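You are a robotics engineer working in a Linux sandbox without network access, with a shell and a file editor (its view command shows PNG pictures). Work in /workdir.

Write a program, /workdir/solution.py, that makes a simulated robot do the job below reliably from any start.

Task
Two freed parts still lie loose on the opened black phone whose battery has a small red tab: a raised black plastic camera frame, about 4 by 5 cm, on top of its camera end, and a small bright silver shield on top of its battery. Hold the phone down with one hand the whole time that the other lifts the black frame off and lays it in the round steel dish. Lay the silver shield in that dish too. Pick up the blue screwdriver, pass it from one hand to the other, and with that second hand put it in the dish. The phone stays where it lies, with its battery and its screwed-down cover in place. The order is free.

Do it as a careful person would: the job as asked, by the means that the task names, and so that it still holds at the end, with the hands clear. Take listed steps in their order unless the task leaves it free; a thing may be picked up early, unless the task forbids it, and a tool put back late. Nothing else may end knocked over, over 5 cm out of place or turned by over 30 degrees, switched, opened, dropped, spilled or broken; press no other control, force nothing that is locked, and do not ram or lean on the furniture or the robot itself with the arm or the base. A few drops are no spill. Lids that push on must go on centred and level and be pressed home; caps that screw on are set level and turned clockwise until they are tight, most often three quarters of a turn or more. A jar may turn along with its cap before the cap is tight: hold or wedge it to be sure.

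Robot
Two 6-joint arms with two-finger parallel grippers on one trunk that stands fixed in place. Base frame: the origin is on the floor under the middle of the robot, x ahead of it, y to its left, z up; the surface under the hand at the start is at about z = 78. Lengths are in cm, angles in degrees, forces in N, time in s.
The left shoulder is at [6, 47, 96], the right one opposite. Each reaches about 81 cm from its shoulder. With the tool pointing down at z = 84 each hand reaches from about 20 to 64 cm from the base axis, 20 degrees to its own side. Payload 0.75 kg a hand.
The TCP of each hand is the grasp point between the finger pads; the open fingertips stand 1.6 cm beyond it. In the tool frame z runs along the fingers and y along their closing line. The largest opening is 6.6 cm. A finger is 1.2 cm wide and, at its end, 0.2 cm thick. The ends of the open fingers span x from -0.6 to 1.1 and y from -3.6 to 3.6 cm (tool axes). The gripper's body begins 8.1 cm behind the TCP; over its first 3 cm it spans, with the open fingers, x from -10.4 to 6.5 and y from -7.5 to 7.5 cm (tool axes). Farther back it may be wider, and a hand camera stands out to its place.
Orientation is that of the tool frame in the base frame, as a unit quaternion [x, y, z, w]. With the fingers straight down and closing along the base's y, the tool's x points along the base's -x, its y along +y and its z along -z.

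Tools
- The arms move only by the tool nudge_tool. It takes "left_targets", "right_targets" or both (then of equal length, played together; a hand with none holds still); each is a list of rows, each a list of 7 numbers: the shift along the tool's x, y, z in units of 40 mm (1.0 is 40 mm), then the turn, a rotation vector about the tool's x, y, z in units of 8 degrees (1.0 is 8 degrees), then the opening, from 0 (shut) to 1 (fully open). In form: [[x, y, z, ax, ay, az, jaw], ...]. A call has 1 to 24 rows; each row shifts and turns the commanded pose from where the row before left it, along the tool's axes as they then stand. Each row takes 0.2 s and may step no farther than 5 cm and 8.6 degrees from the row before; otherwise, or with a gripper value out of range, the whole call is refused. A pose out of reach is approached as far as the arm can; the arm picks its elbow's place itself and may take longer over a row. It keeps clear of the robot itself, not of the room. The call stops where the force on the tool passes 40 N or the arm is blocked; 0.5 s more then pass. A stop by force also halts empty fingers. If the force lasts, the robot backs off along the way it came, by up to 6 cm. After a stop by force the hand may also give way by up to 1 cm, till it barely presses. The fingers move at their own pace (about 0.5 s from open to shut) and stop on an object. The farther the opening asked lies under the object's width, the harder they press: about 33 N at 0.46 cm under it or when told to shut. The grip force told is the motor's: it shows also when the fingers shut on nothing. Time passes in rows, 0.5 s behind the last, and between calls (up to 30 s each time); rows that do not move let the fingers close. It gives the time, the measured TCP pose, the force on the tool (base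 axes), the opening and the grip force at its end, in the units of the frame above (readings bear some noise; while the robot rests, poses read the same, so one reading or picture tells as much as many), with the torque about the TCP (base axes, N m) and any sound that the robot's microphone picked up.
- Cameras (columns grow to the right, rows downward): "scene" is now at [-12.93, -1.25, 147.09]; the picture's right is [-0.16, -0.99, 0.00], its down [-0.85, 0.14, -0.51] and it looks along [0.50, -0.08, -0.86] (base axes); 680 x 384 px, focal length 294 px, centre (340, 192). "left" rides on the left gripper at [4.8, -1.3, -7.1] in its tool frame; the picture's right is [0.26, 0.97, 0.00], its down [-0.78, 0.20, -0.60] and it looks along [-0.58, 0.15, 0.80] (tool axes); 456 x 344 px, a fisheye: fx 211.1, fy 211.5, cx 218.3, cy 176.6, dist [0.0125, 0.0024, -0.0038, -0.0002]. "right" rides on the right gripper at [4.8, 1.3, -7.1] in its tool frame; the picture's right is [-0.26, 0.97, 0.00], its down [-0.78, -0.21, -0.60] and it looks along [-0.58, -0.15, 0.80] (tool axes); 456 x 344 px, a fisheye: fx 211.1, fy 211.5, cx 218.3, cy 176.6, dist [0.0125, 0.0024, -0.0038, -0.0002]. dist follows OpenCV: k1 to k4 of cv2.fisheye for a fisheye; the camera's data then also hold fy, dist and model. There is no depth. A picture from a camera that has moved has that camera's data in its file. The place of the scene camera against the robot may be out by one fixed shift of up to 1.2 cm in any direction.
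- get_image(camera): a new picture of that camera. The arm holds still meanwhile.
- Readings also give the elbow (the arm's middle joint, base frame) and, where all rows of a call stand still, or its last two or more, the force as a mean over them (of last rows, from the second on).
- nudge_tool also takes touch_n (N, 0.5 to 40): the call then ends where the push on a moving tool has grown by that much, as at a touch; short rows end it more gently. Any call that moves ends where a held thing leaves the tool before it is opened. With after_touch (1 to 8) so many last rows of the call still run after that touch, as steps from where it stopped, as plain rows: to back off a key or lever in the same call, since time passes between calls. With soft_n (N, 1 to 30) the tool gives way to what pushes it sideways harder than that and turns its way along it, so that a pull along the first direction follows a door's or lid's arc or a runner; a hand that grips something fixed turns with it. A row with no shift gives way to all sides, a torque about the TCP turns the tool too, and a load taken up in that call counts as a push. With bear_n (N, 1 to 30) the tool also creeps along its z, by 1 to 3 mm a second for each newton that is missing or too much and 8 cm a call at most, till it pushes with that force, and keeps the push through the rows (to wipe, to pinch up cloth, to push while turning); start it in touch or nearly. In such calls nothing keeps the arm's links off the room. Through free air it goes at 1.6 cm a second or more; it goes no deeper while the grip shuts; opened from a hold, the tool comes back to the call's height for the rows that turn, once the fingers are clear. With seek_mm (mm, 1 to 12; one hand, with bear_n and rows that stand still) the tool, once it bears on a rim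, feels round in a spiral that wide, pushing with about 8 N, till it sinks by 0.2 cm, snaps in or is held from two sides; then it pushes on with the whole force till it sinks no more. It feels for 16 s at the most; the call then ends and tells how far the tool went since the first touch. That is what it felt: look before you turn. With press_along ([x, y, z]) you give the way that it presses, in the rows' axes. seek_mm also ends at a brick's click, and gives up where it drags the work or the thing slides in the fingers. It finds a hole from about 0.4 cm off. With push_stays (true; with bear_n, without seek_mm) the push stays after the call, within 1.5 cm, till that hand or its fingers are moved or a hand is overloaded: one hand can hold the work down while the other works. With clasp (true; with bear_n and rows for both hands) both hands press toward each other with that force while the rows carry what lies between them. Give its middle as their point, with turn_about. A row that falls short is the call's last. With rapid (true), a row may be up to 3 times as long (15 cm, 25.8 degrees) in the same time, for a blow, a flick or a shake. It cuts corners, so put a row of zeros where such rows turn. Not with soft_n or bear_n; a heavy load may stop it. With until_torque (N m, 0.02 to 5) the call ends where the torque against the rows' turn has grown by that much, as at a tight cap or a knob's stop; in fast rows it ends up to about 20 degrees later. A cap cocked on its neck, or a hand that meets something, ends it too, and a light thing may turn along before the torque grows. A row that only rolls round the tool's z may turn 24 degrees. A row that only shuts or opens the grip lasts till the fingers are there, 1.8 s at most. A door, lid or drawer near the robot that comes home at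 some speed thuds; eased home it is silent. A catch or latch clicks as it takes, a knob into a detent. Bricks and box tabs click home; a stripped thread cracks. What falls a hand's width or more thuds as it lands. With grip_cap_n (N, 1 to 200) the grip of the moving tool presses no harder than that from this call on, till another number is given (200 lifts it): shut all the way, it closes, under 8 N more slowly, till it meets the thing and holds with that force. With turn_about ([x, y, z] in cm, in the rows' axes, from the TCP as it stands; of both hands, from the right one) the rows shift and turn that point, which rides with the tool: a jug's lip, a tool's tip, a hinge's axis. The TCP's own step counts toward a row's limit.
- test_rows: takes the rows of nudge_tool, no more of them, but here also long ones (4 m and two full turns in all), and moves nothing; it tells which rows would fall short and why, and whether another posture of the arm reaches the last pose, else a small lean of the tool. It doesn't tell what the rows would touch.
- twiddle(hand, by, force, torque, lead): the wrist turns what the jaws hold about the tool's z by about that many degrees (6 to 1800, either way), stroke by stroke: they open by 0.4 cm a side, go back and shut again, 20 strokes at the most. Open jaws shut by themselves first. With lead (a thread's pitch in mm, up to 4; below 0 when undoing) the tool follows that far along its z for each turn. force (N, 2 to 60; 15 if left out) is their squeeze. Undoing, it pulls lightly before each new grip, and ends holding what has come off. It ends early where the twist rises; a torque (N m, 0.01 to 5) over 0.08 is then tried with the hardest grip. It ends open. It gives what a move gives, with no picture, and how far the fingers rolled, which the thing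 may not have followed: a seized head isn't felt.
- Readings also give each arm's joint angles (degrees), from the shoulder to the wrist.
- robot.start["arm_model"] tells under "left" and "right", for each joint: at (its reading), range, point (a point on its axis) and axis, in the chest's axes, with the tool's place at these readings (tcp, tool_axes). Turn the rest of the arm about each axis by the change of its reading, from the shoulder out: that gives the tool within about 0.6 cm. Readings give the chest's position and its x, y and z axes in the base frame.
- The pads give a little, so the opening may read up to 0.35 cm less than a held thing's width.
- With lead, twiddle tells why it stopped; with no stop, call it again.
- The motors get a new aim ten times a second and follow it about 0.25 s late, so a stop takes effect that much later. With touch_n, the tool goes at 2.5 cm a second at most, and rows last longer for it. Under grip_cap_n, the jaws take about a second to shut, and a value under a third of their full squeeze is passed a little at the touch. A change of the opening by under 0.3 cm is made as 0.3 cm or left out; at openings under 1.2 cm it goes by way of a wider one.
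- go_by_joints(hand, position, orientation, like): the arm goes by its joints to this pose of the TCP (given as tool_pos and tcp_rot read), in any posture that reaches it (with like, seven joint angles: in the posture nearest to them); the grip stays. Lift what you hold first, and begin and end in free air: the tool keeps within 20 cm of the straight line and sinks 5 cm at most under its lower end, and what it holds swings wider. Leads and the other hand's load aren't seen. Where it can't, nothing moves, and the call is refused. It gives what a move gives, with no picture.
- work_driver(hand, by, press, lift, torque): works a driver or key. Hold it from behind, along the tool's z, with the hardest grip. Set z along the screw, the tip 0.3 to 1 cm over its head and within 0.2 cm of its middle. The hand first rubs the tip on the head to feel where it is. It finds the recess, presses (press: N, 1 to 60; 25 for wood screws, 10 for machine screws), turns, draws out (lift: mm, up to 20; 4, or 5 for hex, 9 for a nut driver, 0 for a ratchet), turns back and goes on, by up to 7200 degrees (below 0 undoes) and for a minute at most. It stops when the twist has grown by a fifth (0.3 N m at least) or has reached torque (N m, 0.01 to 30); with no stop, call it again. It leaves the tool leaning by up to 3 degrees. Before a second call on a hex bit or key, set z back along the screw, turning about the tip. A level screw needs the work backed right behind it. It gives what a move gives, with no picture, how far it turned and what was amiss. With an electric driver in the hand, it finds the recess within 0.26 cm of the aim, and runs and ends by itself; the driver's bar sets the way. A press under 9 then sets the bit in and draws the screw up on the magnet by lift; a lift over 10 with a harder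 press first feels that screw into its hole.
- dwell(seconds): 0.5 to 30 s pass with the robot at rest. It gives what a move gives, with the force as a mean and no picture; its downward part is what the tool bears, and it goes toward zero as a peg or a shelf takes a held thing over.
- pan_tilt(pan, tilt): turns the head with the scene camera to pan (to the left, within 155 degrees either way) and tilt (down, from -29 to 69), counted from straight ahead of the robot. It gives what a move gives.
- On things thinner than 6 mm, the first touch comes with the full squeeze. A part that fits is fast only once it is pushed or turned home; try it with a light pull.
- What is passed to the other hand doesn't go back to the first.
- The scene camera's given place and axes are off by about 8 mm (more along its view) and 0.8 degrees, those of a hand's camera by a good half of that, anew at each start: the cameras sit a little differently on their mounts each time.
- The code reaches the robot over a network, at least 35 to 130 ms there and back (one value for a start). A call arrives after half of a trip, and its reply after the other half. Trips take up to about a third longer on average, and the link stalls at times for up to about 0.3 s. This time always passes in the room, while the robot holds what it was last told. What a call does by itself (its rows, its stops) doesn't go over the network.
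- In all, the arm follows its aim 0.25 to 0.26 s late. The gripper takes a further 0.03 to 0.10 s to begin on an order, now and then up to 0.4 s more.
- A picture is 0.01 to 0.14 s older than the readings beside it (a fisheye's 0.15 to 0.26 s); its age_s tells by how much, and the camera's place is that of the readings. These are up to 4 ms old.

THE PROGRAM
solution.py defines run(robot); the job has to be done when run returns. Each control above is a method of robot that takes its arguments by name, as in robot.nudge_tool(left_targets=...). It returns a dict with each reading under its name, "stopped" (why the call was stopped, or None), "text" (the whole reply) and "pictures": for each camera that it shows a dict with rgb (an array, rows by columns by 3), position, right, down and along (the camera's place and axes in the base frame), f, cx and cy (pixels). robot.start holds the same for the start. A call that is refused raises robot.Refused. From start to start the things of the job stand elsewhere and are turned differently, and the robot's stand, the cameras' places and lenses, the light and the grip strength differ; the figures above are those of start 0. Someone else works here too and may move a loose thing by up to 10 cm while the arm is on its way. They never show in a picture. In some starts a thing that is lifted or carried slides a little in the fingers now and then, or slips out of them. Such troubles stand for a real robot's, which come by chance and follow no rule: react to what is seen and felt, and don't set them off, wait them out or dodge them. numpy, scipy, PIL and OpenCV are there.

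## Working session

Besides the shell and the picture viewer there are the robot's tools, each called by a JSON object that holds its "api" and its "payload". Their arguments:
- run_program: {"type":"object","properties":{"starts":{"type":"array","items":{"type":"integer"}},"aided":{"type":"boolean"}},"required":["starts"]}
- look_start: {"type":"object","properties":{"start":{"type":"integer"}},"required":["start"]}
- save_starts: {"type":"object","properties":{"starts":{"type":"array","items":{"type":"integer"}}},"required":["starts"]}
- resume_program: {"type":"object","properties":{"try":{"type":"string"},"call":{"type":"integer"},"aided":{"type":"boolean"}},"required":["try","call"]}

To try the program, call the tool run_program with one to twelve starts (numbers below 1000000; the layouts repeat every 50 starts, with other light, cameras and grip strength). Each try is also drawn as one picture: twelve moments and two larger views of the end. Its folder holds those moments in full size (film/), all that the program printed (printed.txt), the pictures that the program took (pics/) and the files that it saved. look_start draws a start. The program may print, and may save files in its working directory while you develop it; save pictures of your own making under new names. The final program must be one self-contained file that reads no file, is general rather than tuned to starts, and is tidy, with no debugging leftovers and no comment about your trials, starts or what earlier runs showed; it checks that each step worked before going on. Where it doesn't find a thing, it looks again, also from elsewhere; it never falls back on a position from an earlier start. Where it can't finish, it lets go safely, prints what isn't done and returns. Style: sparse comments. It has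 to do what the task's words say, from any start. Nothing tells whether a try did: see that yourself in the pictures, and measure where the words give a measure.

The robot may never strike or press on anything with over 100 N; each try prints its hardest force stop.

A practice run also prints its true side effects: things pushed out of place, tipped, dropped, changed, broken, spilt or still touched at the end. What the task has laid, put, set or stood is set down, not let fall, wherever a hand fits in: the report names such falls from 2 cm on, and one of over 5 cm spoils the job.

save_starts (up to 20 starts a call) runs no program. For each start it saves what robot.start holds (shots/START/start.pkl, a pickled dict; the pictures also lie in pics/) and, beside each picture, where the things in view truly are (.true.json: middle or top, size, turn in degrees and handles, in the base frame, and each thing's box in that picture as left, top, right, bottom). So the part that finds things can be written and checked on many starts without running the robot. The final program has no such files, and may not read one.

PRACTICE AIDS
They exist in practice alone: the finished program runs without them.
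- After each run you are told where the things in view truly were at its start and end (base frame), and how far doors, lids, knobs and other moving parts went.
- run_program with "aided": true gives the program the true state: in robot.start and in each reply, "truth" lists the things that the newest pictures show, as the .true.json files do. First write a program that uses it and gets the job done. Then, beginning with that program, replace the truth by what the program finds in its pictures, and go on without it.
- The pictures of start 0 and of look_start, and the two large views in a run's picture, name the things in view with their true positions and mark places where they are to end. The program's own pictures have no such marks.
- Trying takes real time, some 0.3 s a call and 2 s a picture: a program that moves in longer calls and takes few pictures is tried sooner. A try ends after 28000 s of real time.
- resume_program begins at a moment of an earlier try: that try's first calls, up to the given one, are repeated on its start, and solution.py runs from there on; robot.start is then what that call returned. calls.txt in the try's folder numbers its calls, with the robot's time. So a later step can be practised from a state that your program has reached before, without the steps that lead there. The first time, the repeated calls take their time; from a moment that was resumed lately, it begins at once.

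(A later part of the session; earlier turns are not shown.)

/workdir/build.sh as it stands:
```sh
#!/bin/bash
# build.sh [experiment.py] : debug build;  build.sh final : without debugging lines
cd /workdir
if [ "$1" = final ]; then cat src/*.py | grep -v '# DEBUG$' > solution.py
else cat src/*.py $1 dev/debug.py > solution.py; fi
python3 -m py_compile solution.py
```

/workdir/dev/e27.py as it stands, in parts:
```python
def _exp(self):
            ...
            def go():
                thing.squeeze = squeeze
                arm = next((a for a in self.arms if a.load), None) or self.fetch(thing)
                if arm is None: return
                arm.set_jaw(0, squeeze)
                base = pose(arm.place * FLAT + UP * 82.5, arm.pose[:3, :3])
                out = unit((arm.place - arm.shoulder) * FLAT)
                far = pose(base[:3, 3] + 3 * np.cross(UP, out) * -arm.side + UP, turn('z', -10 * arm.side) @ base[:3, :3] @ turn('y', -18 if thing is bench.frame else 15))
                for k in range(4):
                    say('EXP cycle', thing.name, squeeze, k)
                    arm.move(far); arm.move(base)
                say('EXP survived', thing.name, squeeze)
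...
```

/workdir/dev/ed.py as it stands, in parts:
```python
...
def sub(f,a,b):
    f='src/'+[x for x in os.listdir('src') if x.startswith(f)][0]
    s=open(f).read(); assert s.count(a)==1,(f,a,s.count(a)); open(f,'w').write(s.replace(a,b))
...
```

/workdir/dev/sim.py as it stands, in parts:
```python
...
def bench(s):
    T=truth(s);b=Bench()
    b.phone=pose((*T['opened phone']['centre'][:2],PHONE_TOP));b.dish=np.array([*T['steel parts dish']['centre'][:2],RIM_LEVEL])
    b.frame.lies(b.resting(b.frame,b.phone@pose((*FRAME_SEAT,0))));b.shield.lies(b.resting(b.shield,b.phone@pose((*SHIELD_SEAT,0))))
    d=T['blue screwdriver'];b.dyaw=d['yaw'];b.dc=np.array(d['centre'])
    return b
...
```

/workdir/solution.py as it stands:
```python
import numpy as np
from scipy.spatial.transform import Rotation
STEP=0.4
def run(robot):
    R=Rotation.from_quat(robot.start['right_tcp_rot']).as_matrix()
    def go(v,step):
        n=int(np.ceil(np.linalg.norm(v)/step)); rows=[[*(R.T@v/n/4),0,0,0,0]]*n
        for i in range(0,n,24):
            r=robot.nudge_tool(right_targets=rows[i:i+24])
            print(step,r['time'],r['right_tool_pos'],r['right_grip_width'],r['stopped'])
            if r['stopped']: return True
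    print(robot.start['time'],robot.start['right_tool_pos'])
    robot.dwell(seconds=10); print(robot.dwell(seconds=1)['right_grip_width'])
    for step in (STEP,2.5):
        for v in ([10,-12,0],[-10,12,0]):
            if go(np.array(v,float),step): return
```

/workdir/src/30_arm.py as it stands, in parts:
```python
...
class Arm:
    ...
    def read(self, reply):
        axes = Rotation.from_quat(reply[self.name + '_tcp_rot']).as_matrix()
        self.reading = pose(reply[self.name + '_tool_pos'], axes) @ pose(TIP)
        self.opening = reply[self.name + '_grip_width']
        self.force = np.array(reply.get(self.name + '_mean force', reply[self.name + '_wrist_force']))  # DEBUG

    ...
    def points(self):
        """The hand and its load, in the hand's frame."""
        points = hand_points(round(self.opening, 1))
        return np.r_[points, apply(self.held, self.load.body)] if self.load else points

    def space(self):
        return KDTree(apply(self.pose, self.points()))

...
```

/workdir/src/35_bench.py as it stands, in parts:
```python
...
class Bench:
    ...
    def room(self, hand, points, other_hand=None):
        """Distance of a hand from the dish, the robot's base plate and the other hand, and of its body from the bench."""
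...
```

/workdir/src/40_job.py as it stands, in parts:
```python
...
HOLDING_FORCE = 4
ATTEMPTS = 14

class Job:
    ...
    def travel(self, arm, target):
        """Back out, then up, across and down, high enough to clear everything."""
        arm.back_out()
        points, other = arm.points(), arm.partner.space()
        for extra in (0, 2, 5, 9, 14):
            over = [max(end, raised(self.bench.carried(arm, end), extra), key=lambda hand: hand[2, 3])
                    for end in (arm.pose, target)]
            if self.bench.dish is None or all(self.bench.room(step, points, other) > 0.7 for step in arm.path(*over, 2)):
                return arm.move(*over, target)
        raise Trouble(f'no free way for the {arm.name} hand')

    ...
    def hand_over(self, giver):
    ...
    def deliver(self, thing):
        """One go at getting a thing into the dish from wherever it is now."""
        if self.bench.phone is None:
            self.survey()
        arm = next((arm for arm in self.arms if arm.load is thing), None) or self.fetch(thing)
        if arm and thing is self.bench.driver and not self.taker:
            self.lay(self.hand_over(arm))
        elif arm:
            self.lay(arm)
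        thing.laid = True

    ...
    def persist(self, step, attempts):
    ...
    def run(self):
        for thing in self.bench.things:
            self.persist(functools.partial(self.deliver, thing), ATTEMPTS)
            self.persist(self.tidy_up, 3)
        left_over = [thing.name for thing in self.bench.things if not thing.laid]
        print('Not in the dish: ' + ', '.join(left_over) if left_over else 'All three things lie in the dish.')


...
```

```bash
cd /workdir && cat src/00_base.py src/24_things.py
```

```text
"""Clear the loose parts off the opened phone and hand the screwdriver over into the dish.

Lengths are in cm and angles in degrees. Poses are 4 x 4 matrices; the pose of a hand is
that of the middle of its fingertip edge, with the tool's axes.
"""
import collections
import contextlib
import functools
import itertools

import cv2
import numpy as np
from numpy.linalg import inv, norm
from scipy.ndimage import map_coordinates
from scipy.optimize import least_squares, linprog
from scipy.spatial import ConvexHull, KDTree
from scipy.spatial.transform import Rotation

TABLE = 78.0
UP = np.array([0.0, 0.0, 1.0])
FLAT = np.array([1.0, 1.0, 0.0])
MAX_OPENING = 6.6
TIP = np.array([0.27, 0.0, 1.6])
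TIP_HALF_WIDTH = 0.48
LENS_ANGLE = 1.08
WOOD = np.array([0.63, 0.485, 0.39])


class Trouble(Exception):
    """A step did not work out."""


class Unseen(Trouble):
    """A picture does not show what it should."""


# ---------------------------------------------------------------- geometry

def combinations(*ranges):
    """One array for each range, such that together they run through all combinations."""
    return [values.ravel() for values in np.meshgrid(*ranges)]


def turn(axes, *angles):
    angles = np.stack(np.broadcast_arrays(*angles), -1)
    matrices = Rotation.from_euler(axes, angles.reshape(-1, len(axes)), degrees=True).as_matrix()
    return matrices.reshape(*angles.shape[:-1], 3, 3)


def pose(place=(0, 0, 0), axes=np.eye(3)):
    matrix = np.zeros(np.broadcast_shapes(np.shape(place)[:-1], axes.shape[:-2]) + (4, 4))
    matrix[..., :3, :3], matrix[..., :3, 3], matrix[..., 3, 3] = axes, place, 1
    return matrix


def small_move(x):
    return pose(x[:3], Rotation.from_rotvec(x[3:], degrees=True).as_matrix())


def apply(matrix, points):
    """One pose applied to any points, or a row of poses to one point."""
    if matrix.ndim > 2:
        return matrix[:, :3, :3] @ np.asarray(points, float) + matrix[:, :3, 3]
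    return np.asarray(points, float) @ matrix[:3, :3].T + matrix[:3, 3]


def shifted(matrix, offset):
    return pose(offset) @ matrix


def raised(matrix, height):
    return shifted(matrix, UP * height)


def backed(hand, distance):
    return hand @ pose(-UP * distance)


def twist(a, b):
    """Rotation vector from the axes of pose a to those of b, in a's axes."""
    return Rotation.from_matrix(a[:3, :3].T @ b[:3, :3]).as_rotvec(degrees=True)


def gap(a, b):
    return norm(a[:3, 3] - b[:3, 3]), norm(twist(a, b))


def between(a, b, count):
    """Even steps from pose a to pose b, along the shortest way."""
    shares = np.arange(1, count + 1)[:, None] / count
    return pose(a[:3, 3] + (b[:3, 3] - a[:3, 3]) * shares,
                a[:3, :3] @ Rotation.from_rotvec(twist(a, b) * shares, degrees=True).as_matrix())


def heading(vector):
    return np.degrees(np.arctan2(vector[1], vector[0]))


def unit(vector):
    return vector / norm(vector, axis=-1, keepdims=True)


def across(vector):
    """Length as seen from above."""
    return np.hypot(vector[..., 0], vector[..., 1])


def best_first(costs):
    order = np.argsort(costs)
    return order[np.isfinite(costs[order])]


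def hand_axes(yaw=0.0, pitch=0.0, roll=0.0):
    """Fingers down, the camera behind; pitch swings the fingertips ahead, roll to the left."""
    return turn('ZXY', yaw, roll, 180 - pitch)


def tips_on(spot, axes):
    """The hand whose fingertip edge rests on a spot with its lower corner."""
    edge = axes[..., 0]
    return pose(spot + edge * TIP_HALF_WIDTH * np.clip(8 * edge[..., 2:], -1, 1), axes)


# ---------------------------------------------------------------- cameras

def contrast(rgb, first, second):
    return (rgb[..., first] - rgb[..., second]) / (rgb[..., first] + rgb[..., second] + 0.1)


def ramp(value, zero, one):
    return np.clip((value - zero) / (one - zero), 0, 1)


def balanced(rgb):
    """The picture without its camera's exposure and colour cast, judged by the wood."""
    wood = (np.abs(contrast(rgb, 0, 2) - 0.27) < 0.15) & (contrast(rgb, 0, 1) > 0.04) & (rgb[..., 0] > 0.3)
    return rgb * (WOOD / np.median(rgb[wood], axis=0)).astype(np.float32) if wood.sum() > 500 else rgb


class View:
    """A picture with the pose of its camera (x right, y down, z ahead)."""

    def __init__(self, picture, camera=None):
        self.picture = picture
        self.rgb = balanced(np.asarray(picture['rgb'], np.float32) / 255)
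        self.focal = np.array([picture['f'], picture.get('fy', picture['f'])])
        self.centre = np.array([picture['cx'], picture['cy']])
        self.fisheye = picture['dist'] if picture.get('model') == 'fisheye' else None
        if camera is None:
            axes = np.array([picture['right'], picture['down'], picture['along']]).T
            camera = pose(picture['position'], Rotation.from_matrix(axes).as_matrix())
        self.camera = camera
        rows, columns = np.indices(self.rgb.shape[:2])
        off_centre = np.hypot(columns - self.centre[0], rows - self.centre[1]) / self.focal[0]
        self.free = (off_centre < (np.inf if self.fisheye is None else LENS_ANGLE)).astype(np.float32)

    def stretch(self, angle):
        return np.polyval([*self.fisheye[::-1], 1], angle ** 2)

    def project(self, points, camera=None):
        q = apply(inv(self.camera if camera is None else camera), points)
        if self.fisheye is None:
            return q[..., :2] / np.maximum(q[..., 2:], 1e-3) * self.focal + self.centre
        radius = np.hypot(q[..., 0], q[..., 1]) + 1e-9
        angle = np.minimum(np.arctan2(radius, q[..., 2]), 1.5)
        return q[..., :2] * (angle * self.stretch(angle) / radius)[..., None] * self.focal + self.centre

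    def rays(self, pixels):
        m = (np.asarray(pixels, float) - self.centre) / self.focal
        radius = norm(m, axis=-1, keepdims=True) + 1e-9
        angle = np.arctan(radius) if self.fisheye is None else radius
        if self.fisheye is not None:
            for _ in range(5):
                angle = radius / self.stretch(angle)
        return np.concatenate([m * np.sin(angle) / radius, np.cos(angle)], -1) @ self.camera[:3, :3].T

    def on_level(self, points, z):
        """Where the lines of sight through the points reach a height."""
        eye = self.camera[:3, 3]
        return eye + (points - eye) * (z - eye[2]) / (points[..., 2:] - eye[2])

    def sample(self, points, camera=None):
        """Colours at a grid of points, and whether each is in free view."""
        u, v = np.moveaxis(self.project(points, camera).astype(np.float32), -1, 0)
        return cv2.remap(self.rgb, u, v, cv2.INTER_LINEAR), cv2.remap(self.free, u, v, cv2.INTER_LINEAR)


def plane_grid(half_x, half_y, cell):
    x, y = np.meshgrid(np.arange(-half_x, half_x + 1e-6, cell), np.arange(-half_y, half_y + 1e-6, cell))
    return np.stack([x, y, np.zeros_like(x)], -1)


def blur(image, sigma):
    return cv2.GaussianBlur(image.astype(np.float32), (0, 0), sigma)


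def correlate(image, seen, template):
    """Normalised correlation over the seen pixels only."""
    def total(a, b):
        return cv2.matchTemplate(a.astype(np.float32), b.astype(np.float32), cv2.TM_CCORR)

    ones = np.ones_like(template)
    count = total(seen, ones) + 1e-3
    mean_i, mean_t = total(image * seen, ones) / count, total(seen, template) / count
    spread_i = total(image ** 2 * seen, ones) / count - mean_i ** 2
    spread_t = total(seen, template ** 2) / count - mean_t ** 2
    score = (total(image * seen, template) / count - mean_i * mean_t) / np.sqrt(np.maximum(spread_i * spread_t, 1e-6))
    return score * np.minimum(1, count / (0.4 * template.size))


def find_edges(image, pixels, normals, reach):
    """The steepest rise in brightness along each normal, and its height."""
    steps = np.arange(-reach - 1, reach + 1.01, 0.25)
    line = pixels[:, None] + normals[:, None] * steps[:, None]
    values = map_coordinates(image, [line[..., 1], line[..., 0]], order=1, mode='nearest')
    rise = values[:, 8:] - values[:, :-8]
    best = np.clip(rise.argmax(1), 1, rise.shape[1] - 2)
    before, peak, after = (rise[np.arange(len(rise)), best + k] for k in (-1, 0, 1))
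    fraction = np.clip(0.5 * (before - after) / np.minimum(before - 2 * peak + after, -1e-9), -1, 1)
    return pixels + normals * (steps[best + 4] + 0.25 * fraction)[:, None], peak


def fit_outline(image, free, outline, leeway, reaches, least_rise):
    """Fit the parameters of outline(x) to edges. Also gives the share of seen points that agree."""
    x = np.zeros(len(leeway))
    for reach in reaches:
        edges, rise = find_edges(image, *outline(x), reach)
        seen = map_coordinates(free, edges[:, ::-1].T, order=0) > 0.5
        clear = seen & (rise > least_rise)

        def misfit(x):
            pixels, normals = outline(x)
            return np.r_[((edges - pixels) * normals).sum(1) * clear, x / leeway]

        fit = least_squares(misfit, x, loss='cauchy', f_scale=max(reach / 10, 0.4), x_scale=leeway)
        x = fit.x
    return x, np.sum(clear & (np.abs(fit.fun[:len(clear)]) < 1.0)) / max(seen.sum(), 0.35 * len(seen))


# ---------------------------------------------------------------- the loose things

def blueness(colour):
    return ramp(contrast(colour, 2, 1), 0.03, 0.13) * ramp(contrast(colour, 0, 1), -0.2, -0.1)


def darkness(colour):
    return ramp(colour.mean(-1), 0.5, 0.32) * ramp(contrast(colour, 0, 2), 0.2, 0.12) * (1 - blueness(colour))


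def silveriness(colour):
    return np.maximum(colour[..., 2] - 1.5 * np.maximum(colour[..., 0] - colour[..., 2], 0), 0.3)


def standing_out(image, seen, cell):
    """1 just inside a bright patch's edge and -1 just outside it."""
    near, wide = (blur(image * seen, s / cell) / (blur(seen, s / cell) + 1e-4) for s in (0.06, 0.3))
    return np.tanh((near - wide) / 0.015)


HEADROOM = 1.8


class Thing:
    """Something that goes into the dish. Its frame lies in its middle, with x along its length.

    It is found by laying its weights over the evidence in a picture from above.
    Its grips are rows of: place along x, turn of the hand, width there, and a cost.
    """
    allowance_on_steel = face_height = 0
    pitch, tilt_cost, headroom = 35, 0.2, 0.95

    def __init__(self):
        self.pose = self.guess = None
        self.laid = False
        self.tried = collections.Counter()

    def lies(self, where):
        self.pose, self.guess = where, where[:3, 3]

    def spotted(self, sighting):
        """Take a sighting for the thing's pose, if it is good enough."""
        good = sighting.score >= self.least_score
        if good:
            self.lies(sighting.pose)
        return good

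    def body(self):
        _, _, half_x, half_y, radius = self.shape
        x, y = half_x - 0.2 * radius, half_y - 0.2 * radius
        return filled(box((-x, x), (-y, y), (-self.thickness / 2, self.thickness / 2)), 5)

    def match(self, view, guess, reach, yaws, cell, backdrop):
        """The best pose near a guess and its score. backdrop(view, points) tells what else is there."""
        half, reach = cell * np.ceil(np.array([norm(self.body, axis=1).max() + 0.7, reach]) / cell)
        points = apply(guess, plane_grid(half + reach, half + reach, cell) + UP * self.face_height)
        colour, seen = view.sample(points)
        expected, usable = backdrop(view, points)
        seen = (seen * usable).astype(np.float32)
        evidence = (np.dstack(self.evidence(colour, seen, expected, cell)) * seen[..., None]).astype(np.float32)
        best = (guess, -np.inf)
        for yaw in yaws:
            weights = np.dstack(self.weights(plane_grid(half, half, cell) @ turn('z', yaw), cell))
            score = cv2.matchTemplate(evidence, weights.astype(np.float32), cv2.TM_CCORR) * cell ** 2
            _, value, _, (i, j) = cv2.minMaxLoc(score)
            if value > best[1]:
                best = (guess @ pose((i * cell - reach, j * cell - reach, 0), turn('z', yaw)), value)
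        return best


class Frame(Thing):
    name, shape, thickness, squeeze, play = 'black frame', FRAME_SHAPE, 0.4, 8, 1.2
    least_score, sure_score, face_height = 0.9, 1.7, 0.13
    grips = [(0, 0, 4.0, 0), (-1, 0, 4.0, 1.2), (1, 0, 4.0, 1.2), (0, 90, 5.7, 0)]
    window, bar = (-0.37, 0, 1.02, 1.68, 0), (1.52, -1.3, 0.86, 0.2, 0)

    def evidence(self, colour, seen, expected, cell):
        dark, model = (blur(darkness(image), 0.08 / cell) for image in (colour, expected))
        return np.maximum(dark - model, 0), np.maximum(model - dark, 0), 1 - np.maximum(dark, model)

    def weights(self, points, cell):
        edge = outside(points, *self.shape)
        bar = within(outside(points, *self.bar), cell)
        solid = within(edge, cell) - within(outside(points, *self.window), cell)
        return 2 * solid - within(edge - 0.7, cell), 2 * bar, bar - solid


class Shield(Thing):
    name, shape, thickness, squeeze, play = 'silver shield', SHIELD_SHAPE, 0.1, 6, 0.9
    least_score, sure_score, allowance_on_steel = 2.1, 3.2, 0.8
    grips = [(0, 0, 1.8, 0), (-0.7, 0, 1.8, 0.4), (0.7, 0, 1.8, 0.4), (0, 90, 3.6, 1)]

    def evidence(self, colour, seen, expected, cell):
        silver = silveriness(colour)
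        return standing_out(silver, seen, cell), ramp(silver, 0.45, 0.32)

    def weights(self, points, cell):
        edge = outside(points, *self.shape[:4], 0.6)
        return 2 * within(edge, cell) - within(edge + 0.3, cell) - within(edge - 0.25, cell), -within(edge, cell)


class Driver(Thing):
    name, shape, thickness, squeeze, play = 'blue screwdriver', (0, 0, 4.15, 0.5, 0.5), 1.0, 20, 1.5
    least_score, sure_score = 2.5, 5
    pitch, tilt_cost, headroom = 0, 0, HEADROOM
    giving_grips, grips = [(2.35, 0, 0.95, 0)], [(-2, 0, 1.0, 0), (-1, 0, 1.0, 0), (0.3, 0, 1.0, 0)]
    # The handle's radius along its length, the light ring on it, and the end of the shaft.
    profile = np.array([(-4.15, 0.3), (-3.9, 0.52), (0.3, 0.49), (1.05, 0.41), (2, 0.48), (2.9, 0.47), (4.15, 0.22)]).T
    ring, tip = -3.05, 7.05
    body = np.r_[box(np.linspace(-4.1, 3, 6), (-0.3, 0.3), (-0.5, 0.5)), box((5, 6, tip), [0], [0])]

    def evidence(self, colour, seen, expected, cell):
        return blueness(colour), standing_out(silveriness(colour), seen, cell)

    def weights(self, points, cell):
        x, y = points[..., 0], np.abs(points[..., 1])
        edge = np.maximum(y - np.interp(x, *self.profile), np.abs(x) - self.shape[2])
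        handle = within(edge, cell) * (1 - within(np.abs(x - self.ring) - 0.08, cell))
        shaft = within(np.maximum(self.shape[2] - x, x - self.tip), cell)
        return 2 * handle - within(edge - 0.6, cell), shaft * (2 * within(y - 0.12, cell) - within(y - 0.24, cell))

    def align(self, view, guess, leeway):
        """Its pose in the air, fitted to the handle's silhouette, and the share of that which agrees."""
        rows, columns = np.indices(view.free.shape)[:, ::2, ::2]
        rays = view.rays(np.dstack([columns, rows]))

        def off_axis(driver):
            eye, sight = apply(inv(driver), view.camera[:3, 3]), rays @ driver[:3, :3]
            depth = -(sight[..., 1:] @ eye[1:]) / ((sight[..., 1:] ** 2).sum(-1) + 1e-9)
            x = np.clip(eye[0] + depth * sight[..., 0], -3.65, 3.95)
            return norm(np.cross(x[..., None] * [1, 0, 0] - eye, sight), axis=-1) - np.interp(x, *self.profile)

        def moved(x):
            return guess @ small_move([*x[:3], 0, *x[3:]])

        usable = (view.free * (1 - darkness(view.rgb)))[::2, ::2] * (off_axis(guess) < 3 * leeway[0] + 1)
        blue = blueness(view.rgb)[::2, ::2] * usable
        x = np.zeros(5)
        for sigma in (10, 4, 1):
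            def misfit(x):
                error = blur(within(off_axis(moved(x)), 0.15) * usable - blue, sigma)[::sigma, ::sigma]
                return np.r_[error.ravel() * sigma, x / leeway]

            x = least_squares(misfit, x, jac=functools.partial(slopes, misfit, leeway / 30), max_nfev=8).x
        drawn = (off_axis(moved(x)) < 0) * usable
        return moved(x), np.minimum(drawn, blue).sum() / max(np.maximum(drawn, blue * (off_axis(moved(x)) < 1)).sum(), 50)


def slopes(function, steps, x):
    here = function(x)
    return np.array([(function(x + step) - here) / step.sum() for step in np.diag(steps)]).T
```

```bash
cd /workdir && cat dev/debug.py dev/e29.py dev/sum.py dev/ed.py; ls runs/049_start56; cat runs/049_start56/printed.txt | head -30
```

```text
import pickle
np.set_printoptions(precision=2, suppress=True, linewidth=250)
LOGF = []
KEPT = []
def say(*a):
    LOGF.append(' '.join(str(x) for x in a))
def keep(tag, view, arm=None):
    KEPT.append(dict(truth=dict(SPY.truth), tag=tag, picture=view.picture, camera=view.camera, line=len(LOGF), **({} if arm is None else dict(reading=arm.reading, pose=arm.pose, mount=arm.mount, opening=arm.opening))))
    say('pic', len(KEPT) - 1, tag)
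def angles(h):
    e=Rotation.from_matrix(h[:3,:3]).as_euler('ZXY',degrees=True); return np.array([e[0],(180-e[2]+180)%360-180,e[1]]).round().astype(int)
def verdict(bench, thing, guess):
    t = SPY.truth.get({'black frame': 'camera frame', 'silver shield': 'shield can'}.get(thing.name, thing.name))
    ref = SPY.truth.get('steel parts dish' if bench.in_dish(guess[:3, 3]) else 'opened phone')
    if not t or not ref: return ''
    mine = apply(guess, (1.45 * (thing is bench.driver), 0, 0)) - FLAT * (bench.dish if bench.in_dish(guess[:3, 3]) else bench.phone[:3, 3])
    return 'ERR %s yaw %d (tilt %s)' % (mine - (t['centre'] - FLAT * ref['centre']), (heading(guess[:3, 0]) - t['yaw'] - 90 * (-1 if thing is bench.driver else 1) + 90) % 360 - 90, t['tilt'])
class Spy:
    def __init__(s, robot): s.r = robot; s.n = 0; s.truth = {}; s.up(robot.start)
    def up(s, r):
        for t in r.get('truth') or []: s.truth[t['name']] = t
    def __getattr__(s, k):
        f = getattr(s.r, k)
        if k in ('start', 'Refused'): return f
        def g(**a):
            r = f(**a); s.n += 1; s.up(r); s.last = r
            ex = [l for l in r['text'].split('\n') if not l.startswith(('left_', 'right_', 'time', 'chest', 'head pan', 'taken', 'left joints', 'right joints', 'truth'))]
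            if ex: say('   [call %d]' % s.n, k, ' / '.join(ex)[:300])
            return r
        return g
_run = run
def run(robot):
    global SPY
    SPY = Spy(robot)
    global say
    def say(*a): LOGF.append('%3d ' % SPY.n + ' '.join(str(x) for x in a))
    try:
        _run(SPY)
    finally:
        open('log.txt', 'w').write('\n'.join(LOGF) + '\n')
        pickle.dump(KEPT, open('kept.pkl', 'wb'))


_hover = Job.hover
def _h(self, arm, landmark, target):
    _hover(self, arm, landmark, target)
    if arm.load:
        t = SPY.truth.get({'black frame': 'camera frame', 'silver shield': 'shield can'}.get(arm.load.name, arm.load.name))
        if t: say('EXP hover', arm.load.name[:6], 'z %.2f/%.1f tilt %s' % ((arm.pose @ arm.held)[2, 3], t['centre'][2], t['tilt']))
Job.hover = _h
import pickle,glob,sys,numpy as np
for f in sorted(sum((glob.glob(f'/workdir/runs/{p}*/kept.pkl') for p in sys.argv[1:]),[])):
    K=pickle.load(open(f,'rb')); T=K[-1]['truth']
    if not T: continue
    d=np.array(T['steel parts dish']['centre'])
    print(f.split('/')[-2],[(round(float(np.hypot(*(T[n]['centre']-d)[:2])),1),T[n]['centre'][2]) for n in ('camera frame','shield can','blue screwdriver')])
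import os; os.chdir('/workdir')
def sub(f,a,b):
    f='src/'+[x for x in os.listdir('src') if x.startswith(f)][0]
    s=open(f).read(); assert s.count(a)==1,(f,a,s.count(a)); open(f,'w').write(s.replace(a,b))
def cut(f,a,b,new):
    f='src/'+[x for x in os.listdir('src') if x.startswith(f)][0]
    s=open(f).read(); assert s.count(a)==1,(f,a,s.count(a)); i=s.index(a); j=s.index(b,i+1) if b else len(s); open(f,'w').write(s[:i]+new+s[j:])
calls.txt
film
film.png
kept.pkl
log.txt
pics
printed.txt
solution.py
Trouble: the black frame slipped out of the left hand.
Trouble: the silver shield slipped out of the left hand.
Trouble: the silver shield slipped out of the left hand.
All three things lie in the dish.
```

```bash
cd /workdir && cat src/22_dish.py | head -30 && python3 - <<'E'
exec(open('/workdir/dev/ed.py').read())
sub('24',"35, 0.2, 0.95","35, 0.2, 0.8")
sub('40',"""        points, other = arm.points(), arm.partner.space()
        for extra""","""        points, other = arm.points(), arm.partner.space()
        for extra""")
sub('40',"self.bench.room(step, points, other) > 0.7 for","self.bench.room(step, points, other) > 0.55 for")
E
grep -n "laid" src/*.py
```

```text
# ---------------------------------------------------------------- the dish

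RIM_RADIUS, RIM_LEVEL = 7.2, TABLE + 4.3
FLOOR_RADIUS, FLOOR_LEVEL = 5.7, TABLE + 0.2


def steel(rgb):
    """1 where the colour is a light grey, 0 on wood and on dark things."""
    return ramp(contrast(rgb, 0, 2), 0.19, 0.06) * ramp(rgb[..., 2], 0.15, 0.3)


def search_dish(view, guess, reach):
    """The middle of the dish's rim near a guess, and the quality of the match."""
    cell = 0.25
    middle = np.array([*guess[:2], RIM_LEVEL])
    template = blur(norm(plane_grid(9, 9, cell), axis=-1) < RIM_RADIUS, 1.5)
    colour, seen = view.sample(middle + plane_grid(9 + reach, 9 + reach, cell))
    _, value, _, (i, j) = cv2.minMaxLoc(correlate(blur(steel(colour), 1), seen, template))
    return middle + (i * cell - reach, j * cell - reach, 0), value


def align_dish(view, dish):
    """The camera's pose, moved so that the rim fits the picture, and the fit's quality."""
    def moved(x):
        return pose(dish) @ small_move([*x, 0]) @ pose(-dish) @ view.camera

    def outline(x):
        angles = np.linspace(0, 2 * np.pi, 90, endpoint=False)
        a, b = (view.project(dish + RIM_RADIUS * np.stack([np.cos(t), np.sin(t), 0 * t], 1), moved(x))
                for t in (angles, angles + 0.01))
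src/24_things.py:35:        self.laid = False
src/40_job.py:376:        thing.laid = True
src/40_job.py:413:        left_over = [thing.name for thing in self.bench.things if not thing.laid]
```

```bash
cd /workdir && python3 - <<'E'
exec(open('/workdir/dev/ed.py').read())
sub('40',"ATTEMPTS = 14","ROUNDS, ATTEMPTS = 2, 7")
sub('40',"""        if arm and thing is self.bench.driver and not self.taker:
            self.lay(self.hand_over(arm))
        elif arm:
            self.lay(arm)
""","""        if arm is None:
            print(f'The {thing.name} has ended up in the dish.')
        elif thing is self.bench.driver and not self.taker:
            self.lay(self.hand_over(arm))
        else:
            self.lay(arm)
""")
sub('40',"""        for thing in self.bench.things:
            self.persist(functools.partial(self.deliver, thing), ATTEMPTS)
            self.persist(self.tidy_up, 3)
""","""        for thing in ROUNDS * self.bench.things:
            if not thing.laid:
                self.persist(functools.partial(self.deliver, thing), ATTEMPTS)
                self.persist(self.tidy_up, 3)
""")
E
./build.sh dev/e29.py
```

```text
(no output)
```

{"api": "run_program", "payload": {"starts": [70,80,83,85,51,52,53,54,55,57,58,59], "aided": true}}

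```text
start 70: the program ran to its end; ended at 265 s after 160 calls; force stops 0; side effects: none; picture: runs/051_start70/film.png
truly, at the start (base frame, cm): opened phone middle [36.0, 15.0, 78.4], turned -90.0 degrees; camera frame middle [40.9, 14.5, 78.9], turned -90.0 degrees; steel parts dish middle [59.1, 9.7, 80.1], turned -71.0 degrees; shield can middle [34.5, 15.0, 78.8], turned -90.0 degrees; blue screwdriver middle [31.6, 0.5, 78.5], turned -90.0 degrees; phone battery middle [35.1, 15.0, 78.5], turned -90.0 degrees; board cover middle [41.1, 15.0, 78.6], turned -90.0 degrees; small plastic cup middle [70.5, -6.0, 80.0], turned -90.0 degrees; usb plug middle [71.1, 25.0, 79.1], turned -90.0 degrees; charger switch middle [74.8, 25.0, 82.0], turned to -9.0 degrees (shut -9.0, open 9.0)
truly, at the end (base frame, cm): opened phone middle [36.2, 14.6, 78.4], turned -89.0 degrees; camera frame middle [52.5, 3.4, 78.6], turned 48.0 degrees; steel parts dish middle [54.5, 2.0, 80.1], turned -77.0 degrees; shield can middle [56.0, 2.6, 78.9], turned -123.0 degrees; blue screwdriver middle [56.8, 3.1, 79.1], turned 31.0 degrees; phone battery middle [35.3, 14.6, 78.5], turned -89.0 degrees; board cover middle [41.3, 14.7, 78.6], turned -89.0 degrees
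truly, parts that move: charger switch turns from -9 (shut) to 9 (open) degrees: -9 at the start, -9 to -9 on the way, -9 at the end; heater knob turns from 0 (shut) to 120 (open) degrees: 0 at the start, 0 to 0 on the way, 0 at the end; phone power button slides from 0 (shut) to 1 (open) mm: -0 at the start, -0 to -0 on the way, -0 at the end
All three things lie in the dish.

start 80: the program ran to its end; ended at 250 s after 155 calls; force stops 0; side effects: none; picture: runs/051_start80/film.png
truly, at the start (base frame, cm): opened phone middle [41.0, 10.0, 78.4], turned -90.0 degrees; camera frame middle [45.9, 9.5, 78.9], turned -90.0 degrees; steel parts dish middle [65.1, 8.1, 80.1], turned 21.0 degrees; shield can middle [39.5, 10.0, 78.8], turned -90.0 degrees; blue screwdriver middle [41.4, -8.0, 78.5], turned -47.0 degrees; phone battery middle [40.1, 10.0, 78.5], turned -90.0 degrees; board cover middle [46.1, 10.0, 78.6], turned -90.0 degrees
truly, at the end (base frame, cm): opened phone middle [41.1, 10.0, 78.4], turned -90.0 degrees; camera frame middle [56.7, 3.2, 78.6], turned -47.0 degrees; steel parts dish middle [57.5, 2.6, 80.1], turned 23.0 degrees; shield can middle [58.2, 1.0, 78.9], turned -130.0 degrees; blue screwdriver middle [57.6, 2.6, 79.4], turned 122.0 degrees; phone battery middle [40.2, 10.0, 78.5], turned -90.0 degrees; board cover middle [46.2, 10.0, 78.6], turned -90.0 degrees; phone screw middle [47.7, 6.9, 78.6], turned -90.0 degrees
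truly, parts that move: charger switch turns from -9 (shut) to 9 (open) degrees: -9 at the start, -9 to -9 on the way, -9 at the end; heater knob turns from 0 (shut) to 120 (open) degrees: 0 at the start, 0 to 0 on the way, 0 at the end
All three things lie in the dish.

start 83: the program ran to its end; ended at 327 s after 202 calls; force stops 0; side effects: none; picture: runs/051_start83/film.png
truly, at the start (base frame, cm): opened phone middle [41.0, 5.0, 78.4], turned -90.0 degrees; camera frame middle [45.9, 4.5, 78.9], turned -90.0 degrees; steel parts dish middle [60.5, 3.3, 80.1], turned -17.0 degrees; shield can middle [39.5, 5.0, 78.8], turned -90.0 degrees; blue screwdriver middle [40.1, -3.8, 78.5], turned 66.0 degrees; phone battery middle [40.1, 5.0, 78.5], turned -90.0 degrees; board cover middle [46.1, 5.0, 78.6], turned -90.0 degrees
truly, at the end (base frame, cm): opened phone middle [41.3, 4.7, 78.4], turned -89.0 degrees; camera frame middle [59.9, 3.7, 78.6], turned -39.0 degrees; steel parts dish middle [60.4, 3.3, 80.1], turned -17.0 degrees; shield can middle [57.9, 5.1, 78.9], turned -127.0 degrees; blue screwdriver middle [59.9, 3.7, 79.4], turned 130.0 degrees; phone battery middle [40.4, 4.7, 78.5], turned -89.0 degrees; board cover middle [46.4, 4.8, 78.6], turned -89.0 degrees; phone screw middle [47.9, 1.7, 78.6], turned -89.0 degrees
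truly, parts that move: charger switch turns from -9 (shut) to 9 (open) degrees: -9 at the start, -9 to -9 on the way, -9 at the end; heater knob turns from 0 (shut) to 120 (open) degrees: 0 at the start, 0 to 0 on the way, 0 at the end; phone power button slides from 0 (shut) to 1 (open) mm: -0 at the start, -0 to -0 on the way, -0 at the end
Trouble: the silver shield slipped out of the left hand.
Trouble: the silver shield slipped out of the left hand.
All three things lie in the dish.

start 85: the program ran to its end; ended at 572 s after 374 calls; force stops 0; side effects: none; picture: runs/051_start85/film.png
truly, at the start (base frame, cm): opened phone middle [41.0, 0.0, 78.4], turned -90.0 degrees; camera frame middle [45.9, -0.5, 78.9], turned -90.0 degrees; steel parts dish middle [60.1, -3.2, 80.1], turned 152.0 degrees; shield can middle [39.5, 0.0, 78.8], turned -90.0 degrees; blue screwdriver middle [39.8, -14.4, 78.5], turned 5.0 degrees; phone battery middle [40.1, 0.0, 78.5], turned -90.0 degrees; board cover middle [46.1, 0.0, 78.6], turned -90.0 degrees
truly, at the end (base frame, cm): opened phone middle [41.3, -0.4, 78.4], turned -90.0 degrees; camera frame middle [57.2, -4.8, 78.6], turned -51.0 degrees; steel parts dish middle [59.7, -3.0, 80.1], turned 151.0 degrees; shield can middle [62.7, -4.1, 78.5], turned -43.0 degrees; blue screwdriver middle [57.8, -4.7, 79.2], turned 130.0 degrees; phone battery middle [40.4, -0.4, 78.5], turned -90.0 degrees; board cover middle [46.4, -0.4, 78.6], turned -90.0 degrees
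truly, parts that move: charger switch turns from -9 (shut) to 9 (open) degrees: -9 at the start, -9 to -9 on the way, -9 at the end; phone power button slides from 0 (shut) to 1 (open) mm: -0 at the start, -0 to -0 on the way, -0 at the end; heater knob turns from 0 (shut) to 120 (open) degrees: 0 at the start, 0 to 0 on the way, 0 at the end
Trouble: the silver shield slipped out of the right hand.
Trouble: the silver shield is no longer where it was.
Trouble: the silver shield was not found.
Trouble: the silver shield was not found.
Trouble: the silver shield was not found.
Trouble: the silver shield is no longer where it was.
Trouble: the silver shield was not found.
Trouble: the silver shield slipped out of the right hand.
All three things lie in the dish.

start 51: the program ran to its end; ended at 383 s after 231 calls; force stops 0; side effects: none; picture: runs/051_start51/film.png
truly, at the start (base frame, cm): opened phone middle [41.0, 5.0, 78.4], turned -90.0 degrees; camera frame middle [45.9, 4.5, 78.9], turned -90.0 degrees; steel parts dish middle [62.0, 6.2, 80.1], turned -87.0 degrees; shield can middle [39.5, 5.0, 78.8], turned -90.0 degrees; blue screwdriver middle [52.6, -10.6, 78.5], turned -8.0 degrees; phone battery middle [40.1, 5.0, 78.5], turned -90.0 degrees; board cover middle [46.1, 5.0, 78.6], turned -90.0 degrees; usb plug middle [76.1, 15.0, 79.1], turned -90.0 degrees; charger switch middle [79.8, 15.0, 82.0], turned to -9.0 degrees (shut -9.0, open 9.0)
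truly, at the end (base frame, cm): opened phone middle [41.1, 4.5, 78.4], turned -90.0 degrees; camera frame middle [59.2, 7.9, 78.6], turned -123.0 degrees; steel parts dish middle [61.7, 6.3, 80.1], turned -86.0 degrees; shield can middle [61.6, 6.1, 78.9], turned -113.0 degrees; blue screwdriver middle [61.2, 6.6, 79.4], turned 50.0 degrees; phone battery middle [40.2, 4.5, 78.5], turned -90.0 degrees; board cover middle [46.2, 4.5, 78.6], turned -90.0 degrees; phone screw middle [44.7, 1.4, 78.6], turned -90.0 degrees; phone screw middle [47.7, 1.4, 78.6], turned -90.0 degrees
truly, parts that move: charger switch turns from -9 (shut) to 9 (open) degrees: -9 at the start, -9 to -9 on the way, -9 at the end; phone power button slides from 0 (shut) to 1 (open) mm: -0 at the start, -0 to -0 on the way, -0 at the end; heater knob turns from 0 (shut) to 120 (open) degrees: 0 at the start, 0 to 0 on the way, 0 at the end
Trouble: the silver shield slipped out of the left hand.
Trouble: the blue screwdriver slipped out of the right hand.
Trouble: the right hand missed the blue screwdriver (opening 0.0 cm).
All three things lie in the dish.

start 52: the program ran to its end; ended at 252 s after 155 calls; force stops 0; side effects: none; picture: runs/051_start52/film.png
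truly, at the start (base frame, cm): opened phone middle [36.0, 0.0, 78.4], turned -90.0 degrees; camera frame middle [40.9, -0.5, 78.9], turned -90.0 degrees; steel parts dish middle [57.2, -5.3, 80.1], turned -56.0 degrees; shield can middle [34.5, 0.0, 78.8], turned -90.0 degrees; blue screwdriver middle [30.7, -21.1, 78.5], turned 146.0 degrees; phone battery middle [35.1, 0.0, 78.5], turned -90.0 degrees; board cover middle [41.1, 0.0, 78.6], turned -90.0 degrees; small plastic cup middle [70.5, -21.0, 80.0], turned -90.0 degrees; usb plug middle [71.1, 10.0, 79.1], turned -90.0 degrees
truly, at the end (base frame, cm): opened phone middle [36.2, 0.4, 78.4], turned -91.0 degrees; camera frame middle [56.7, -5.3, 78.6], turned -134.0 degrees; steel parts dish middle [56.8, -5.3, 80.1], turned -57.0 degrees; shield can middle [54.4, -7.8, 78.7], turned -44.0 degrees; blue screwdriver middle [57.4, -5.2, 79.3], turned 51.0 degrees; phone battery middle [35.3, 0.4, 78.5], turned -91.0 degrees; board cover middle [41.3, 0.3, 78.6], turned -91.0 degrees
truly, parts that move: charger switch turns from -9 (shut) to 9 (open) degrees: -9 at the start, -9 to -9 on the way, -9 at the end; phone power button slides from 0 (shut) to 1 (open) mm: -0 at the start, -0 to -0 on the way, -0 at the end; heater knob turns from 0 (shut) to 120 (open) degrees: 0 at the start, 0 to 0 on the way, 0 at the end
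All three things lie in the dish.

start 53: the program ran to its end; ended at 254 s after 157 calls; force stops 0; side effects: none; picture: runs/051_start53/film.png
truly, at the start (base frame, cm): opened phone middle [36.0, 10.0, 78.4], turned -90.0 degrees; camera frame middle [40.9, 9.5, 78.9], turned -90.0 degrees; steel parts dish middle [60.4, 5.6, 80.1], turned -67.0 degrees; shield can middle [34.5, 10.0, 78.8], turned -90.0 degrees; blue screwdriver middle [29.8, -6.5, 78.5], turned -84.0 degrees; phone battery middle [35.1, 10.0, 78.5], turned -90.0 degrees; board cover middle [41.1, 10.0, 78.6], turned -90.0 degrees
truly, at the end (base frame, cm): opened phone middle [36.1, 9.6, 78.4], turned -89.0 degrees; camera frame middle [59.5, 6.3, 78.6], turned -38.0 degrees; steel parts dish middle [60.3, 5.7, 80.1], turned -67.0 degrees; shield can middle [60.6, 5.4, 78.9], turned -126.0 degrees; blue screwdriver middle [60.1, 6.0, 79.4], turned 56.0 degrees; phone battery middle [35.2, 9.6, 78.5], turned -89.0 degrees; board cover middle [41.2, 9.7, 78.6], turned -89.0 degrees
truly, parts that move: charger switch turns from -9 (shut) to 9 (open) degrees: -9 at the start, -9 to -9 on the way, -9 at the end; heater knob turns from 0 (shut) to 120 (open) degrees: 0 at the start, 0 to 0 on the way, 0 at the end; phone power button slides from 0 (shut) to 1 (open) mm: -0 at the start, -0 to -0 on the way, -0 at the end
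All three things lie in the dish.

start 54: the program ran to its end; ended at 257 s after 157 calls; force stops 0; side effects: none; picture: runs/051_start54/film.png
truly, at the start (base frame, cm): opened phone middle [36.0, 5.0, 78.4], turned -90.0 degrees; camera frame middle [40.9, 4.5, 78.9], turned -90.0 degrees; steel parts dish middle [56.4, -1.9, 80.1], turned -16.0 degrees; shield can middle [34.5, 5.0, 78.8], turned -90.0 degrees; blue screwdriver middle [33.7, -11.7, 78.5], turned -11.0 degrees; phone battery middle [35.1, 5.0, 78.5], turned -90.0 degrees; board cover middle [41.1, 5.0, 78.6], turned -90.0 degrees
truly, at the end (base frame, cm): opened phone middle [36.1, 5.0, 78.4], turned -90.0 degrees; camera frame middle [56.1, -1.7, 78.6], turned -46.0 degrees; steel parts dish middle [56.1, -1.8, 80.1], turned -16.0 degrees; shield can middle [54.4, 0.0, 78.8], turned -135.0 degrees; blue screwdriver middle [55.9, -1.3, 79.6], turned 51.0 degrees; phone battery middle [35.2, 5.0, 78.5], turned -90.0 degrees; board cover middle [41.2, 5.0, 78.6], turned -90.0 degrees
truly, parts that move: charger switch turns from -9 (shut) to 9 (open) degrees: -9 at the start, -9 to -9 on the way, -9 at the end; heater knob turns from 0 (shut) to 120 (open) degrees: 0 at the start, 0 to 0 on the way, 0 at the end; phone power button slides from 0 (shut) to 1 (open) mm: -0 at the start, -0 to -0 on the way, -0 at the end
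All three things lie in the dish.

start 55: the program ran to its end; ended at 242 s after 155 calls; force stops 0; side effects: none; picture: runs/051_start55/film.png
truly, at the start (base frame, cm): opened phone middle [36.0, 5.0, 78.4], turned -90.0 degrees; camera frame middle [40.9, 4.5, 78.9], turned -90.0 degrees; steel parts dish middle [57.2, 5.4, 80.1], turned -105.0 degrees; shield can middle [34.5, 5.0, 78.8], turned -90.0 degrees; blue screwdriver middle [44.7, -8.2, 78.5], turned 11.0 degrees; phone battery middle [35.1, 5.0, 78.5], turned -90.0 degrees; board cover middle [41.1, 5.0, 78.6], turned -90.0 degrees
truly, at the end (base frame, cm): opened phone middle [36.1, 4.8, 78.4], turned -90.0 degrees; camera frame middle [56.7, 5.6, 78.6], turned -49.0 degrees; steel parts dish middle [56.8, 5.7, 80.1], turned -105.0 degrees; shield can middle [54.3, 9.1, 78.5], turned -136.0 degrees; blue screwdriver middle [56.3, 6.0, 79.4], turned -133.0 degrees; phone battery middle [35.2, 4.8, 78.5], turned -90.0 degrees; board cover middle [41.2, 4.8, 78.6], turned -90.0 degrees; phone screw middle [42.7, 1.7, 78.6], turned -90.0 degrees
truly, parts that move: charger switch turns from -9 (shut) to 9 (open) degrees: -9 at the start, -9 to -9 on the way, -9 at the end; phone power button slides from 0 (shut) to 1 (open) mm: -0 at the start, -0 to -0 on the way, -0 at the end; heater knob turns from 0 (shut) to 120 (open) degrees: 0 at the start, 0 to 0 on the way, 0 at the end
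All three things lie in the dish.

start 57: the program ran to its end; ended at 316 s after 194 calls; force stops 0; side effects: none; picture: runs/051_start57/film.png
truly, at the start (base frame, cm): opened phone middle [36.0, 10.0, 78.4], turned -90.0 degrees; camera frame middle [40.9, 9.5, 78.9], turned -90.0 degrees; steel parts dish middle [54.5, -0.5, 80.1], turned 165.0 degrees; shield can middle [34.5, 10.0, 78.8], turned -90.0 degrees; blue screwdriver middle [36.3, -1.3, 78.5], turned -39.0 degrees; board cover middle [41.1, 10.0, 78.6], turned -90.0 degrees; phone battery middle [35.1, 10.0, 78.5], turned -90.0 degrees; usb plug middle [71.1, 20.0, 79.1], turned -90.0 degrees; charger switch middle [74.8, 20.0, 82.0], turned to -9.0 degrees (shut -9.0, open 9.0); small plastic cup middle [70.5, -11.0, 80.0], turned -90.0 degrees; bench charger middle [77.1, 20.0, 79.8], turned -90.0 degrees
truly, at the end (base frame, cm): opened phone middle [36.1, 9.6, 78.4], turned -89.0 degrees; camera frame middle [53.9, 0.4, 78.6], turned -56.0 degrees; steel parts dish middle [54.5, -0.5, 80.1], turned 166.0 degrees; shield can middle [55.9, 0.2, 78.9], turned -125.0 degrees; blue screwdriver middle [53.4, 1.3, 79.3], turned -146.0 degrees; phone battery middle [35.2, 9.6, 78.5], turned -89.0 degrees; board cover middle [41.2, 9.7, 78.6], turned -89.0 degrees; phone power button middle [37.4, 5.9, 78.4], slid to -0.0 (shut 0.0, open 0.1)
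truly, parts that move: charger switch turns from -9 (shut) to 9 (open) degrees: -9 at the start, -9 to -9 on the way, -9 at the end; heater knob turns from 0 (shut) to 120 (open) degrees: 0 at the start, 0 to 0 on the way, 0 at the end; phone power button slides from 0 (shut) to 1 (open) mm: -0 at the start, -0 to -0 on the way, -0 at the end
Trouble: the silver shield slipped out of the left hand.
All three things lie in the dish.

start 58: the program ran to its end; ended at 233 s after 155 calls; force stops 0; side effects: none; picture: runs/051_start58/film.png
truly, at the start (base frame, cm): opened phone middle [36.0, 10.0, 78.4], turned -90.0 degrees; camera frame middle [40.9, 9.5, 78.9], turned -90.0 degrees; steel parts dish middle [57.4, 8.7, 80.1], turned -92.0 degrees; shield can middle [34.5, 10.0, 78.8], turned -90.0 degrees; blue screwdriver middle [43.5, -12.4, 78.5], turned -55.0 degrees; phone battery middle [35.1, 10.0, 78.5], turned -90.0 degrees; board cover middle [41.1, 10.0, 78.6], turned -90.0 degrees; small plastic cup middle [70.5, -11.0, 80.0], turned -90.0 degrees; usb plug middle [71.1, 20.0, 79.1], turned -90.0 degrees
truly, at the end (base frame, cm): opened phone middle [36.1, 10.0, 78.4], turned -90.0 degrees; camera frame middle [58.2, 7.5, 78.6], turned -56.0 degrees; steel parts dish middle [57.5, 8.9, 80.1], turned -92.0 degrees; shield can middle [53.9, 9.5, 78.5], turned -106.0 degrees; blue screwdriver middle [57.6, 9.6, 79.3], turned 128.0 degrees; phone battery middle [35.2, 10.0, 78.5], turned -90.0 degrees; board cover middle [41.2, 10.0, 78.6], turned -90.0 degrees; phone screw middle [39.7, 6.9, 78.6], turned -90.0 degrees; phone screw middle [42.7, 6.9, 78.6], turned -90.0 degrees
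truly, parts that move: charger switch turns from -9 (shut) to 9 (open) degrees: -9 at the start, -9 to -9 on the way, -9 at the end; phone power button slides from 0 (shut) to 1 (open) mm: -0 at the start, -0 to -0 on the way, -0 at the end; heater knob turns from 0 (shut) to 120 (open) degrees: 0 at the start, 0 to 0 on the way, 0 at the end
All three things lie in the dish.

start 59: the program ran to its end; ended at 264 s after 165 calls; force stops 0; side effects: none; picture: runs/051_start59/film.png
truly, at the start (base frame, cm): opened phone middle [36.0, 5.0, 78.4], turned -90.0 degrees; camera frame middle [40.9, 4.5, 78.9], turned -90.0 degrees; steel parts dish middle [55.9, 2.1, 80.1], turned -39.0 degrees; shield can middle [34.5, 5.0, 78.8], turned -90.0 degrees; blue screwdriver middle [34.7, -10.1, 78.5], turned -94.0 degrees; phone battery middle [35.1, 5.0, 78.5], turned -90.0 degrees; board cover middle [41.1, 5.0, 78.6], turned -90.0 degrees
truly, at the end (base frame, cm): opened phone middle [36.1, 4.7, 78.4], turned -89.0 degrees; camera frame middle [55.4, 2.7, 78.6], turned -54.0 degrees; steel parts dish middle [55.6, 2.4, 80.1], turned -38.0 degrees; shield can middle [52.1, 3.6, 78.7], turned 74.0 degrees; blue screwdriver middle [56.8, 3.9, 79.4], turned 124.0 degrees; phone battery middle [35.2, 4.7, 78.5], turned -89.0 degrees; board cover middle [41.2, 4.7, 78.6], turned -89.0 degrees; phone screw middle [42.7, 1.7, 78.6], turned -89.0 degrees
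truly, parts that move: charger switch turns from -9 (shut) to 9 (open) degrees: -9 at the start, -9 to -9 on the way, -9 at the end; phone power button slides from 0 (shut) to 1 (open) mm: -0 at the start, -0 to -0 on the way, -0 at the end; heater knob turns from 0 (shut) to 120 (open) degrees: 0 at the start, 0 to 0 on the way, 0 at the end
Trouble: the silver shield slipped out of the left hand.
The silver shield has ended up in the dish.
All three things lie in the dish.
```

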